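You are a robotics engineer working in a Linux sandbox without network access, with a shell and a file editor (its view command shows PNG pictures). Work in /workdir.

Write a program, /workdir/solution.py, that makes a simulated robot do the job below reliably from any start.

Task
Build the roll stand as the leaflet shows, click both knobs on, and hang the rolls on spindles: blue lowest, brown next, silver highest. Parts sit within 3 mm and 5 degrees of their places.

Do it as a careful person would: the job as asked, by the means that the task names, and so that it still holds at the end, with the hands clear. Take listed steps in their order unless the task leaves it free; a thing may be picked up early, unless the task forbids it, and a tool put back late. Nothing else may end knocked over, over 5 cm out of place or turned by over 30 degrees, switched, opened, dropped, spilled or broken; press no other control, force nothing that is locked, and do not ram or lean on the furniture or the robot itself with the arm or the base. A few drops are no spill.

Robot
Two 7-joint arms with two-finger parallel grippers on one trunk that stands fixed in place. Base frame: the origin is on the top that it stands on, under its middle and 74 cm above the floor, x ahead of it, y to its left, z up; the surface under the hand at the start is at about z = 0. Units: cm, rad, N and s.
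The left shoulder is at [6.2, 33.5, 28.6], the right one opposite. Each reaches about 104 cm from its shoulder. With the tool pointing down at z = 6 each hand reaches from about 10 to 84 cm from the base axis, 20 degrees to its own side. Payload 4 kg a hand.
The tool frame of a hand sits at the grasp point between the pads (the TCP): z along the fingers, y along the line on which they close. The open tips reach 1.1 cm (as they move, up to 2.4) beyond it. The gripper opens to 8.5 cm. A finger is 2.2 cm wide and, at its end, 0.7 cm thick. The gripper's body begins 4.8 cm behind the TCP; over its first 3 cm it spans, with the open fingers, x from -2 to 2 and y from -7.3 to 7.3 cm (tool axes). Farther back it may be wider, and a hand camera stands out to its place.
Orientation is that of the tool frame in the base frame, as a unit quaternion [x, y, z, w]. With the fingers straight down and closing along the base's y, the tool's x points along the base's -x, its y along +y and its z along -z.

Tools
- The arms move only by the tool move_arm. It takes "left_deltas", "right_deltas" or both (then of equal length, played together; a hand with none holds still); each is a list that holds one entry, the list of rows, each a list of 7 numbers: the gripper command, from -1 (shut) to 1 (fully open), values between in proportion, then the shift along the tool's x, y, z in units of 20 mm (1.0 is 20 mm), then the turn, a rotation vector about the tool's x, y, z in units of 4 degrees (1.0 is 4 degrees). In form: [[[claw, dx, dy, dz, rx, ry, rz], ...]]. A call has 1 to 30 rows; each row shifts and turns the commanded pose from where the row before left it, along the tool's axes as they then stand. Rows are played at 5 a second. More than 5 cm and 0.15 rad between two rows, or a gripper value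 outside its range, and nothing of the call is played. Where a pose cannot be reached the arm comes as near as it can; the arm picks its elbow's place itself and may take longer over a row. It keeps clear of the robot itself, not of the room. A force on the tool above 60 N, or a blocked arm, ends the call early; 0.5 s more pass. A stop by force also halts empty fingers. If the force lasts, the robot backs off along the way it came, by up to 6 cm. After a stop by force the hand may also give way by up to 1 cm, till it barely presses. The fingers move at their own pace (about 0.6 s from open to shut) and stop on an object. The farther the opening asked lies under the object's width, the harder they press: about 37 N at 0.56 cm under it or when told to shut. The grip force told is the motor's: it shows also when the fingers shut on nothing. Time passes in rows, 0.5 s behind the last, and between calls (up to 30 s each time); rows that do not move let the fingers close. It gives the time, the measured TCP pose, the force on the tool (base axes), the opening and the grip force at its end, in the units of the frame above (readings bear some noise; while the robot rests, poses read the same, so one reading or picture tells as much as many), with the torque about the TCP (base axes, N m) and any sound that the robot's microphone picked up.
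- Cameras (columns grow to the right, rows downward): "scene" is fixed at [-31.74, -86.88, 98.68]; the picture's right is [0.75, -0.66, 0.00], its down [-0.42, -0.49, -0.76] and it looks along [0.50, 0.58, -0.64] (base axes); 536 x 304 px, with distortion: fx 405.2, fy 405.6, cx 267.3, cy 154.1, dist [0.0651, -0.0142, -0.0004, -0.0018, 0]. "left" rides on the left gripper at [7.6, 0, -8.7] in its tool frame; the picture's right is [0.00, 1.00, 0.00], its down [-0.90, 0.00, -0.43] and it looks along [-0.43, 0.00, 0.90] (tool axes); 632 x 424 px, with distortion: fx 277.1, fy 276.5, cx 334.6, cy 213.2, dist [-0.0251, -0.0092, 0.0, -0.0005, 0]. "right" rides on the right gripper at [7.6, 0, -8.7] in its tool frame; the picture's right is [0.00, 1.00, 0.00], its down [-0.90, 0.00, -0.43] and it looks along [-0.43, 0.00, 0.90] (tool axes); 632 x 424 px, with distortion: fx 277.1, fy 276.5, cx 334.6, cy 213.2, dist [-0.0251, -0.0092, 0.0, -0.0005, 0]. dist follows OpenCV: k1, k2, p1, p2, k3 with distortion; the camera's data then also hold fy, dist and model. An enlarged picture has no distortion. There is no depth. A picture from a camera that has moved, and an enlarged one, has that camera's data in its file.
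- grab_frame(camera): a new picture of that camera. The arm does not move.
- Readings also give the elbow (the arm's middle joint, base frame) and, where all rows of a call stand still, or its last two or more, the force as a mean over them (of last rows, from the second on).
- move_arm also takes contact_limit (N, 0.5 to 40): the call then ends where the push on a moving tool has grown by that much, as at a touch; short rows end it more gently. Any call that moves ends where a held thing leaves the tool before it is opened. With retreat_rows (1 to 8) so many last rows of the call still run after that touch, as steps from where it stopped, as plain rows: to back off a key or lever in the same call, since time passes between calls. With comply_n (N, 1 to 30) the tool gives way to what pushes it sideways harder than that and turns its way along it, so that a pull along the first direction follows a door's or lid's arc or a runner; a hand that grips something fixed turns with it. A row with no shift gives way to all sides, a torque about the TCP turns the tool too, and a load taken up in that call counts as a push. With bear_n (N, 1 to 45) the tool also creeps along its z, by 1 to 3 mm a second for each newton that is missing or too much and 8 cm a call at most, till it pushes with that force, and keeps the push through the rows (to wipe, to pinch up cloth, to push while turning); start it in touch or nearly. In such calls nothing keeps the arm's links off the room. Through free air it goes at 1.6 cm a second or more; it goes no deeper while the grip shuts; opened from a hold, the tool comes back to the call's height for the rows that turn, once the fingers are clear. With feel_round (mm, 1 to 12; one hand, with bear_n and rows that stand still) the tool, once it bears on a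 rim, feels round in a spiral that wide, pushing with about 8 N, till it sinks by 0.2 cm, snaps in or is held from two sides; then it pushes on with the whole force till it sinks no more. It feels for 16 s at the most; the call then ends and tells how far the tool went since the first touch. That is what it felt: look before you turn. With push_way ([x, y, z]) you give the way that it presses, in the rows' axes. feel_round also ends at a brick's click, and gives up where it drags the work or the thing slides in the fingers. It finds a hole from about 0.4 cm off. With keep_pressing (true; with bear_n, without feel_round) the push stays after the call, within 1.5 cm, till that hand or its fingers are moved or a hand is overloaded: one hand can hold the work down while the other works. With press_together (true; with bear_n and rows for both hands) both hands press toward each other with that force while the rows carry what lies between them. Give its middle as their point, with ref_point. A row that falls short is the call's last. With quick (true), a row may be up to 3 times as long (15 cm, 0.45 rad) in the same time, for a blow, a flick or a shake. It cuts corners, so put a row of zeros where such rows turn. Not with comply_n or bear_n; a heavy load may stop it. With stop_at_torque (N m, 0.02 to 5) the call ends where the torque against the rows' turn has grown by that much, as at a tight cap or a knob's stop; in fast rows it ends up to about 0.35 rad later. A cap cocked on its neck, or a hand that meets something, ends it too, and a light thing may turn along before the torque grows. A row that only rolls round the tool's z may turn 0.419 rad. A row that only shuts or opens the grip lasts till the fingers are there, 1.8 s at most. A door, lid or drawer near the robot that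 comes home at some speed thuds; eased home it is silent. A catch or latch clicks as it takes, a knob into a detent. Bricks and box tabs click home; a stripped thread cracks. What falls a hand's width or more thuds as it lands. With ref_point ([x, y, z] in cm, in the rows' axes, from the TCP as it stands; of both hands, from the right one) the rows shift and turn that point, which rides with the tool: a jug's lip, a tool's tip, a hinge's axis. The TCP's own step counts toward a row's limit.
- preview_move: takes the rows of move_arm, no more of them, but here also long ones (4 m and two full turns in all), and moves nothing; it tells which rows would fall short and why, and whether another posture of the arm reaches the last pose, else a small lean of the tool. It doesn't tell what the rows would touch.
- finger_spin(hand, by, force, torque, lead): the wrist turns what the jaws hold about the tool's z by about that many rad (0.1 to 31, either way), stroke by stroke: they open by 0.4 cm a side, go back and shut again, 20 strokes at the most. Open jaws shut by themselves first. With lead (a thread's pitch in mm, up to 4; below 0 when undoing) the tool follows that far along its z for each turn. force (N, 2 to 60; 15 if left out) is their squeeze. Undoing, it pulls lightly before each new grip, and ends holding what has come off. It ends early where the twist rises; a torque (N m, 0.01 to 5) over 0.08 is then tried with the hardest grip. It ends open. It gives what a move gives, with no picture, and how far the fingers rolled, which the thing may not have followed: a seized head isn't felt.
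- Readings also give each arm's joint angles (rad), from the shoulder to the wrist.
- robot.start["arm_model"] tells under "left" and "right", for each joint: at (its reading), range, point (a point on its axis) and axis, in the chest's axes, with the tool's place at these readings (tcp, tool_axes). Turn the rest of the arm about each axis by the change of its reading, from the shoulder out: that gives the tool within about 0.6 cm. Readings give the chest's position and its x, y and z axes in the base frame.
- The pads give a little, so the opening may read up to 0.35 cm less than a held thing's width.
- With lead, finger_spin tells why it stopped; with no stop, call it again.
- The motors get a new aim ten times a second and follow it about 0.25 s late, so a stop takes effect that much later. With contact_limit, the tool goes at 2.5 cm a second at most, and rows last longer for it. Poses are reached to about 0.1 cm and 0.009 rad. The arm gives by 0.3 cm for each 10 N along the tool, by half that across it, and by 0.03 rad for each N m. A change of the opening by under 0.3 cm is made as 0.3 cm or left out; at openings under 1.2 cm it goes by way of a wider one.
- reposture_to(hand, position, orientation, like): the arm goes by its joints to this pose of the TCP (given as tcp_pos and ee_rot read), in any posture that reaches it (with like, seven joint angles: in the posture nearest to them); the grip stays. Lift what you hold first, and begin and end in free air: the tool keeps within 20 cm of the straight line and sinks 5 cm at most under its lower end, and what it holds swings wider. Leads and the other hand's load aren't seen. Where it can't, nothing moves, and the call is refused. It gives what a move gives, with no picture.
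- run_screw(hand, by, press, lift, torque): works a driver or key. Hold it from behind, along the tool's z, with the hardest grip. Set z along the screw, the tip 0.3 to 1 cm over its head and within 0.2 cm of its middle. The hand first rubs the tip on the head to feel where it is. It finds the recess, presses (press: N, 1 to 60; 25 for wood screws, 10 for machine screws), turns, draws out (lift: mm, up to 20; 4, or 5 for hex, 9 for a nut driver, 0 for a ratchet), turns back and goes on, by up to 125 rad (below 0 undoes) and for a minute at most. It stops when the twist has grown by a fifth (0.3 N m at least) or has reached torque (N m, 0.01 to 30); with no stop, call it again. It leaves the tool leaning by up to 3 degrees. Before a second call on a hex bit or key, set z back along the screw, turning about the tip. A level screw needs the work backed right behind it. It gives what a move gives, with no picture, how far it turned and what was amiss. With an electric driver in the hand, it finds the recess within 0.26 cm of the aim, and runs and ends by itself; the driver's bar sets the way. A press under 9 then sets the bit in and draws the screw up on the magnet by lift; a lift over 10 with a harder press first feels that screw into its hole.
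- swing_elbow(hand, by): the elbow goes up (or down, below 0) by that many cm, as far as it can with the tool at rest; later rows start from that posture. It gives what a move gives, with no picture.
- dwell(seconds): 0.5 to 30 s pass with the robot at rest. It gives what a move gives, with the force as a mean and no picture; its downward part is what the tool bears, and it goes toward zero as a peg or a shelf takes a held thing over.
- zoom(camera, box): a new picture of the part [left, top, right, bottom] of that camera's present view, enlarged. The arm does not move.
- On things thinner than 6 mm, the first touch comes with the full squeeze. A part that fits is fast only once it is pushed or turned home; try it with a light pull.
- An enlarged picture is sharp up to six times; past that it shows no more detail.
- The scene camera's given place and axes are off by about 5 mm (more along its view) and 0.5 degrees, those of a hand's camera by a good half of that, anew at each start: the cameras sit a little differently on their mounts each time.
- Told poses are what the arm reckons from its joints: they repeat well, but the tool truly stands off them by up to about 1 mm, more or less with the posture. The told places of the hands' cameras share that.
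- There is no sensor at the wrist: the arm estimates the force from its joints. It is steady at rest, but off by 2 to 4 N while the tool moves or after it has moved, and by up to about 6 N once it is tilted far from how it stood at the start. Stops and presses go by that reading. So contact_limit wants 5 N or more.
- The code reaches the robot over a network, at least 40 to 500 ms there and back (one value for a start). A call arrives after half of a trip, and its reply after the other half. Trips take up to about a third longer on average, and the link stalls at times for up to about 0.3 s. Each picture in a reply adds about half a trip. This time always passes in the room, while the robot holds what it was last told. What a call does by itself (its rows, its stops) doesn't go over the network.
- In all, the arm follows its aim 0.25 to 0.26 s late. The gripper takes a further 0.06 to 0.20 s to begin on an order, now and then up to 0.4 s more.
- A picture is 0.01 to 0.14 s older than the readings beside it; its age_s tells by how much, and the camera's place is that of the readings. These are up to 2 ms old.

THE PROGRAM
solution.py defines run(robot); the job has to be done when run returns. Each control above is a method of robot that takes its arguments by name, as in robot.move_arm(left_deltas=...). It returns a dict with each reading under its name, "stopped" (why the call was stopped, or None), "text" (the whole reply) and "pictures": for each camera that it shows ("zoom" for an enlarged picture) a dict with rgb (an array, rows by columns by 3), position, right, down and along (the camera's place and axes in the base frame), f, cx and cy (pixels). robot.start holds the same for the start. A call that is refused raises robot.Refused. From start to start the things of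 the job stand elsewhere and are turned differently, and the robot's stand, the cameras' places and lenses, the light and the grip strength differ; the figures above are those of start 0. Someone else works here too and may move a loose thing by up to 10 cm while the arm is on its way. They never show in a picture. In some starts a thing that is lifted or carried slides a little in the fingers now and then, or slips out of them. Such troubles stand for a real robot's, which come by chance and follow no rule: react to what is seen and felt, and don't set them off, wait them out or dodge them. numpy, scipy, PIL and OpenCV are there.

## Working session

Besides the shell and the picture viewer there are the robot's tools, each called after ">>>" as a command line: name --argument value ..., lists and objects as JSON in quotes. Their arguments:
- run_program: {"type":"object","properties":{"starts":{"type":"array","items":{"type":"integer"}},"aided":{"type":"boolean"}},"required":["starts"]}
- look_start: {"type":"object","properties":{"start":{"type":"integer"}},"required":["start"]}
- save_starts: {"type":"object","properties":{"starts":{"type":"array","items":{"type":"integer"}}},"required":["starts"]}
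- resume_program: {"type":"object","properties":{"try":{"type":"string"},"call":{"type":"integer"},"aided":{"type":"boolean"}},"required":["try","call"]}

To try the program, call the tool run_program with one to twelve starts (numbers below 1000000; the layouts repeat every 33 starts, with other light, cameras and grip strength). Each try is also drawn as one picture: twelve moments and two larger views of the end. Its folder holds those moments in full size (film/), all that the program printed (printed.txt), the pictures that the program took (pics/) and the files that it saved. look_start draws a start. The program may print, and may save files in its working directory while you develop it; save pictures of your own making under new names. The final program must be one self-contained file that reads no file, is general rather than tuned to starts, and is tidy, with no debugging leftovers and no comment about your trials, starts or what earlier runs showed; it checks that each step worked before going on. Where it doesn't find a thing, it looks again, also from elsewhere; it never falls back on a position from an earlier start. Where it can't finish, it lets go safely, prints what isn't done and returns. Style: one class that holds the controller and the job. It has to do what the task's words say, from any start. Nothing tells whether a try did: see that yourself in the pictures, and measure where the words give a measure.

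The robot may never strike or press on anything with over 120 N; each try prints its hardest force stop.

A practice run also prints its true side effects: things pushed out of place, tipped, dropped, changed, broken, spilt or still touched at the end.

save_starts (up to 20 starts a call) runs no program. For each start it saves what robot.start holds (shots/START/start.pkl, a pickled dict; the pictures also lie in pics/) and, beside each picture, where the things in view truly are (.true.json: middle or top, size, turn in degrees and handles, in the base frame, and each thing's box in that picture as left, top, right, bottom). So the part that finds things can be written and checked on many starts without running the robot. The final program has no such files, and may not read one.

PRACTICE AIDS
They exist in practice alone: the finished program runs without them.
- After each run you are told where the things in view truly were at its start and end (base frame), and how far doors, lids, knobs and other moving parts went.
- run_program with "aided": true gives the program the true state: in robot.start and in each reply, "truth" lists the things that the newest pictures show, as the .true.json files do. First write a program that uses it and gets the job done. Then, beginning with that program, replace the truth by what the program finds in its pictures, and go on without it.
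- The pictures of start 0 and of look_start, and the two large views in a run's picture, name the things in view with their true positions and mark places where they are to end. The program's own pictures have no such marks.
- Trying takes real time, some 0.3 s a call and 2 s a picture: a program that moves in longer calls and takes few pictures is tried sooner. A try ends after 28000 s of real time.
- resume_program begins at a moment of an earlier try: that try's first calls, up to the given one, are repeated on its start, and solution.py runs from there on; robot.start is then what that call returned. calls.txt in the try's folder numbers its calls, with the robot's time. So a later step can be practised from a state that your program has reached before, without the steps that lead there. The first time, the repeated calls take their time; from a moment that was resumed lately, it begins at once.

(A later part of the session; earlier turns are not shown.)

>>> run_program --starts '[122,118,103,129,102,111]'

```text
start 122: the program ran to its end; ended at 828 s after 400 calls; force stops 0; side effects: none; picture: runs/023_start122/film.png
truly, at the start (base frame, cm): roll stand base middle [27.4, -1.8, 1.0], turned -4.0 degrees; stepped end panel middle [41.0, 35.7, 8.9], turned -80.0 degrees; stepped end panel middle [45.7, 36.5, 8.9], turned -80.0 degrees; roll spindle middle [28.7, -32.0, 2.6], turned -90.0 degrees; small freezer bag roll middle [28.7, 33.4, 3.8], turned -80.0 degrees; roll spindle middle [33.5, -32.0, 2.6], turned -90.0 degrees; small parchment roll middle [35.9, 34.8, 3.9], turned -80.0 degrees; roll spindle middle [38.3, -32.0, 2.6], turned -90.0 degrees; small foil roll middle [16.8, 12.2, 1.7], turned 10.0 degrees;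 notched rail middle [48.8, -32.0, 2.5], turned -90.0 degrees; tie bar middle [43.6, -32.0, 2.3], turned -90.0 degrees; stud knob middle [18.3, -19.5, 1.1], turned 32.0 degrees; roll stand leaflet middle [63.1, -3.2, 13.3], turned -90.0 degrees; grey draining board middle [36.0, -32.0, 1.2], turned -90.0 degrees
truly, at the end (base frame, cm): roll stand base middle [27.4, -1.8, 1.0], turned -4.0 degrees; stepped end panel middle [16.2, -1.2, 8.9], turned -94.0 degrees; stepped end panel middle [38.7, -2.6, 8.9], turned -94.0 degrees; roll spindle middle [27.0, -7.3, 10.3], turned -4.0 degrees; small freezer bag roll middle [27.7, 3.4, 5.7], turned 177.0 degrees; roll spindle middle [27.8, 3.6, 6.3], turned 177.0 degrees; small parchment roll middle [27.5, -2.0, 7.7], turned -4.0 degrees; roll spindle middle [27.6, -2.0, 8.3], turned 176.0 degrees; small foil roll middle [27.0, -7.4, 9.7], turned -4.0 degrees; notched rail middle [28.1, 7.3, 4.7], turned -4.0 degrees; tie bar middle [26.8, -11.2, 15.1], turned -3.0 degrees; stud knob middle [15.5, -10.6, 16.6], turned 28.0 degrees; stud knob middle [38.1, -11.9, 16.6], turned -46.0 degrees; grey draining board middle [36.0, -32.0, 1.2], turned -90.0 degrees; roll stand leaflet middle [63.1, -3.2, 13.3], turned -90.0 degrees; grey draining board middle [32.7, 34.2, 1.8], turned -80.0 degrees
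Trouble: the spindle does not go into the roll.
The stand is built and the three rolls hang on it.
1987 1760 827.2

start 118: the program ran to its end; ended at 840 s after 441 calls; force stops 0; side effects: none; picture: runs/023_start118/film.png
truly, at the start (base frame, cm): roll stand base middle [37.3, 1.5, 1.0], turned -78.0 degrees; stepped end panel middle [44.5, 35.0, 8.9], turned -90.0 degrees; stepped end panel middle [49.2, 35.0, 8.9], turned -90.0 degrees; roll spindle middle [28.7, -32.0, 2.6], turned -90.0 degrees; small freezer bag roll middle [32.0, 35.0, 3.8], turned -90.0 degrees; roll spindle middle [33.5, -32.0, 2.6], turned -90.0 degrees; small parchment roll middle [39.3, 35.0, 3.9], turned -90.0 degrees; roll spindle middle [38.3, -32.0, 2.6], turned -90.0 degrees; small foil roll middle [18.7, 42.3, 1.7], turned -90.0 degrees; notched rail middle [48.8, -32.0, 2.5], turned -90.0 degrees; tie bar middle [43.6, -32.0, 2.3], turned -90.0 degrees; stud knob middle [17.2, -21.3, 1.1], turned -144.0 degrees; stud knob middle [22.0, -36.5, 2.1], turned 24.0 degrees; roll stand leaflet middle [62.6, 4.9, 13.3], turned -89.0 degrees; grey draining board middle [36.0, -32.0, 1.2], turned -90.0 degrees; grey draining board middle [36.0, 35.0, 1.8], turned -90.0 degrees
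truly, at the end (base frame, cm): roll stand base middle [37.1, 1.5, 1.0], turned -78.0 degrees; stepped end panel middle [34.8, 12.5, 8.9], turned -168.0 degrees; stepped end panel middle [39.5, -9.6, 8.9], turned -168.0 degrees; roll spindle middle [42.5, 2.4, 6.3], turned -78.0 degrees; small freezer bag roll middle [42.4, 2.6, 5.7], turned -78.0 degrees; roll spindle middle [37.1, 1.6, 8.3], turned -78.0 degrees; small parchment roll middle [37.0, 1.5, 7.7], turned 102.0 degrees; roll spindle middle [31.7, 0.3, 10.3], turned -78.0 degrees; small foil roll middle [31.6, 0.3, 9.7], turned -78.0 degrees; notched rail middle [46.1, 3.4, 4.7], turned -78.0 degrees; tie bar middle [28.0, -0.4, 15.1], turned -78.0 degrees; stud knob middle [30.3, -11.5, 16.6], turned -131.0 degrees; stud knob middle [25.6, 10.5, 16.6], turned 38.0 degrees; roll stand leaflet middle [62.6, 4.9, 13.3], turned -89.0 degrees; grey draining board middle [36.0, -32.0, 1.2], turned -90.0 degrees; grey draining board middle [36.0, 35.0, 1.8], turned -90.0 degrees
Trouble: the knob 1 is not where it was.
The stand is built and the three rolls hang on it.
1980 1711 840.2

start 103: the program ran to its end; ended at 1030 s after 457 calls; force stops 0; side effects: none; picture: runs/023_start103/film.png
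truly, at the start (base frame, cm): roll stand base middle [34.5, -11.9, 1.0], turned 91.0 degrees; stepped end panel middle [38.0, 21.0, 8.9], turned -98.0 degrees; stepped end panel middle [42.7, 20.3, 8.9], turned -98.0 degrees; roll spindle middle [27.6, -42.5, 2.6], turned -91.0 degrees; small freezer bag roll middle [31.4, 7.0, 3.0], turned 174.0 degrees; roll spindle middle [32.4, -42.6, 2.6], turned -91.0 degrees; small parchment roll middle [32.9, 21.7, 3.9], turned -98.0 degrees; roll spindle middle [37.2, -42.6, 2.6], turned -91.0 degrees; small foil roll middle [8.3, 17.8, 2.4], turned 151.0 degrees; notched rail middle [47.7, -42.7, 2.5], turned -91.0 degrees; tie bar middle [42.5, -42.7, 2.3], turned -91.0 degrees; stud knob middle [12.6, -39.1, 1.1], turned -131.0 degrees; roll stand leaflet middle [62.5, -9.7, 13.3], turned -90.0 degrees; grey draining board middle [34.9, -42.6, 1.2], turned -91.0 degrees; grey draining board middle [29.6, 22.2, 1.8], turned -98.0 degrees
truly, at the end (base frame, cm): roll stand base middle [34.5, -11.9, 1.0], turned 91.0 degrees; stepped end panel middle [34.4, -0.6, 8.9], turned -179.0 degrees; stepped end panel middle [34.8, -23.2, 8.9], turned -179.0 degrees; roll spindle middle [27.6, -42.5, 2.6], turned -91.0 degrees; small freezer bag roll middle [31.2, 4.4, 2.2], turned 176.0 degrees; roll spindle middle [34.6, -12.2, 8.3], turned -89.0 degrees; small parchment roll middle [34.5, -12.2, 7.7], turned 91.0 degrees; roll spindle middle [29.1, -12.0, 10.3], turned -89.0 degrees; small foil roll middle [29.2, -12.0, 9.7], turned 91.0 degrees; notched rail middle [43.8, -11.8, 4.7], turned -89.0 degrees; tie bar middle [25.3, -12.0, 15.1], turned -89.0 degrees; stud knob middle [25.0, -0.8, 16.6], turned -131.0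 degrees; stud knob middle [25.4, -23.4, 16.6], turned -56.0 degrees; grey draining board middle [34.9, -42.6, 1.2], turned -91.0 degrees; grey draining board middle [29.6, 22.2, 1.8], turned -98.0 degrees
Trouble: the blue is not where it was.
Trouble: the left arm cannot swing there (it found no way there; nothing moved).
Trouble: the left arm cannot swing there (it found no way there; nothing moved).
Trouble: the spindle does not go into the roll.
Trouble: the spindle does not go into the roll.
Giving up: the blue could not be put in its place. Not in place: blue.
2451 2133 1030.1

start 129: the program ran to its end; ended at 872 s after 420 calls; force stops 0; side effects: none; picture: runs/023_start129/film.png
truly, at the start (base frame, cm): roll stand base middle [34.3, 10.0, 1.0], turned -18.0 degrees; stepped end panel middle [38.6, 45.5, 8.9], turned -95.0 degrees; stepped end panel middle [43.3, 45.2, 8.9], turned -95.0 degrees; roll spindle middle [27.7, -24.9, 2.6], turned -89.0 degrees; small freezer bag roll middle [26.1, 46.5, 3.8], turned -95.0 degrees; roll spindle middle [32.5, -24.8, 2.6], turned -89.0 degrees; small parchment roll middle [33.4, 46.0, 3.9], turned -95.0 degrees; roll spindle middle [37.3, -24.7, 2.6], turned -89.0 degrees; small foil roll middle [8.1, 43.5, 2.3], turned 9.0 degrees; notched rail middle [47.8, -24.5, 2.5], turned -89.0 degrees; tie bar middle [42.6, -24.6, 2.3], turned -89.0 degrees; stud knob middle [22.2, -10.5, 2.1], turned -166.0 degrees; stud knob middle [5.3, -22.9, 1.1], turned -178.0 degrees; roll stand leaflet middle [61.8, 13.6, 13.3], turned -90.0 degrees; grey draining board middle [35.0, -24.8, 1.2], turned -89.0 degrees; grey draining board middle [30.1, 46.2, 1.8], turned -95.0 degrees
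truly, at the end (base frame, cm): roll stand base middle [34.3, 10.0, 1.0], turned -18.0 degrees; stepped end panel middle [23.6, 13.4, 8.9], turned -108.0 degrees; stepped end panel middle [45.1, 6.7, 8.9], turned -108.0 degrees; roll spindle middle [36.0, 15.2, 6.3], turned -17.0 degrees; small freezer bag roll middle [36.0, 15.4, 5.7], turned -17.0 degrees; roll spindle middle [34.4, 10.0, 8.3], turned -17.0 degrees; small parchment roll middle [34.5, 9.9, 7.7], turned -17.0 degrees; roll spindle middle [32.8, 4.7, 10.3], turned -17.0 degrees; small foil roll middle [32.7, 4.7, 9.7], turned -17.0 degrees; notched rail middle [37.2, 18.9, 4.7], turned -17.0 degrees; tie bar middle [31.5, 1.2, 15.1], turned -17.0 degrees; stud knob middle [42.2, -2.3, 16.6], turned -154.0 degrees; stud knob middle [20.7, 4.5, 16.6], turned -164.0 degrees; roll stand leaflet middle [61.8, 13.6, 13.3], turned -90.0 degrees; grey draining board middle [35.0, -24.8, 1.2], turned -89.0 degrees; grey draining board middle [30.1, 46.2, 1.8], turned -95.0 degrees
Trouble: the silver is not where it was.
The stand is built and the three rolls hang on it.
2023 1759 871.7

start 102: the program ran to its end; ended at 730 s after 283 calls; force stops 0; side effects: none; picture: runs/023_start102/film.png
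truly, at the start (base frame, cm): roll stand base middle [32.1, -3.0, 1.0], turned 83.0 degrees; stepped end panel middle [37.4, 34.6, 8.9], turned -87.0 degrees; stepped end panel middle [42.1, 34.8, 8.9], turned -87.0 degrees; roll spindle middle [23.7, -37.0, 2.6], turned -90.0 degrees; small freezer bag roll middle [24.9, 33.9, 3.8], turned -87.0 degrees; roll spindle middle [28.5, -37.0, 2.6], turned -90.0 degrees; small parchment roll middle [32.2, 34.3, 3.9], turned -87.0 degrees; roll spindle middle [33.3, -37.0, 2.6], turned -90.0 degrees; small foil roll middle [10.9, 22.5, 2.5], turned -175.0 degrees; notched rail middle [43.8, -37.0, 2.5], turned -90.0 degrees; tie bar middle [38.6, -37.0, 2.3], turned -90.0 degrees; stud knob middle [18.6, -20.5, 1.0], turned -4.0 degrees; roll stand leaflet middle [58.1, -3.5, 13.3], turned -91.0 degrees; grey draining board middle [31.0, -37.0, 1.2], turned -90.0 degrees; grey draining board middle [28.9, 34.1, 1.8], turned -87.0 degrees
truly, at the end (base frame, cm): roll stand base middle [32.1, -3.1, 1.0], turned 83.0 degrees; stepped end panel middle [33.5, 8.1, 8.9], turned 173.0 degrees; stepped end panel middle [30.7, -14.3, 8.9], turned 173.0 degrees; roll spindle middle [23.7, -37.0, 2.6], turned -90.0 degrees; small freezer bag roll middle [24.9, 33.9, 3.8], turned -87.0 degrees; roll spindle middle [28.5, -37.0, 2.6], turned -90.0 degrees; small parchment roll middle [32.2, 34.3, 3.9], turned -87.0 degrees; roll spindle middle [33.3, -37.0, 2.6], turned -90.0 degrees; small foil roll middle [10.9, 22.5, 2.5], turned -175.0 degrees; notched rail middle [41.3, -4.1, 4.7], turned -97.0 degrees; tie bar middle [22.9, -1.9, 15.1], turned -97.0 degrees; stud knob middle [4.5, -44.7, 1.1], turned 25.0 degrees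; stud knob middle [26.6, -2.3, 3.0], turned -16.0 degrees; grey draining board middle [31.0, -37.0, 1.2], turned -90.0 degrees; grey draining board middle [28.9, 34.1, 1.8], turned -87.0 degrees; roll stand leaflet middle [58.1, -3.5, 13.3], turned -91.0 degrees
  bore 0.84 1.73Trouble: the knob 2 slipped out of the right hand.
Trouble: the knob 2 is nowhere to be seen.
Trouble: the knob 2 is nowhere to be seen.
Trouble: the knob 2 is nowhere to be seen.
Trouble: the knob 2 is nowhere to be seen.
Giving up: the knob could not be put in its place. Not in place: knob, knob, silver, brown, blue.
1443 1257 728.8

start 111: the program ran to its end; ended at 772 s after 360 calls; force stops 0; side effects: none; picture: runs/023_start111/film.png
truly, at the start (base frame, cm): roll stand base middle [29.3, 11.2, 1.0], turned 98.0 degrees; stepped end panel middle [40.0, 52.0, 8.9], turned -71.0 degrees; stepped end panel middle [44.5, 53.5, 8.9], turned -71.0 degrees; roll spindle middle [28.7, -22.0, 2.6], turned -90.0 degrees; small freezer bag roll middle [28.2, 48.0, 3.8], turned -71.0 degrees; roll spindle middle [33.5, -22.0, 2.6], turned -90.0 degrees; small parchment roll middle [35.1, 50.3, 3.9], turned -71.0 degrees; roll spindle middle [38.3, -22.0, 2.6], turned -90.0 degrees; notched rail middle [48.8, -22.0, 2.5], turned -90.0 degrees; tie bar middle [43.6, -22.0, 2.3], turned -90.0 degrees; stud knob middle [10.7, -9.4, 1.1], turned -162.0 degrees; stud knob middle [5.4, -19.8, 1.1], turned -63.0 degrees; roll stand leaflet middle [62.9, 12.4, 13.3], turned -89.0 degrees; grey draining board middle [36.0, -22.0, 1.2], turned -90.0 degrees; grey draining board middle [32.0, 49.2, 1.8], turned -71.0 degrees
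truly, at the end (base frame, cm): roll stand base middle [29.3, 11.2, 1.0], turned 98.0 degrees; stepped end panel middle [27.7, 22.4, 8.9], turned -172.0 degrees; stepped end panel middle [31.0, 0.0, 8.9], turned -172.0 degrees; roll spindle middle [28.7, -22.0, 2.6], turned -90.0 degrees; small freezer bag roll middle [28.2, 48.0, 3.8], turned -71.0 degrees; roll spindle middle [33.5, -22.0, 2.6], turned -90.0 degrees; small parchment roll middle [35.1, 50.3, 3.9], turned -71.0 degrees; roll spindle middle [38.1, -10.5, 4.3], turned -82.0 degrees; small foil roll middle [20.6, 13.0, 8.7], turned -104.0 degrees; notched rail middle [38.5, 12.5, 4.7], turned -82.0 degrees; tie bar middle [19.9, 9.9, 15.1], turned -82.0 degrees; stud knob middle [21.7, -1.3, 16.6], turned -154.0 degrees; stud knob middle [18.4, 21.1, 16.6], turned -53.0 degrees; grey draining board middle [36.0, -22.0, 1.2], turned -90.0 degrees; grey draining board middle [32.0, 49.2, 1.8], turned -71.0 degrees; roll stand leaflet middle [62.9, 12.4, 13.3], turned -89.0 degrees
Trouble: the silver roll's spindle does not go into its notches.
Trouble: the silver slipped out of the left hand.
Trouble: the silver is nowhere to be seen.
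Trouble: the left arm cannot swing there (it found no way there; nothing moved).
Trouble: the silver is nowhere to be seen.
Giving up: the silver could not be put in its place. Not in place: silver, brown, blue.
1695 1370 771.7
```

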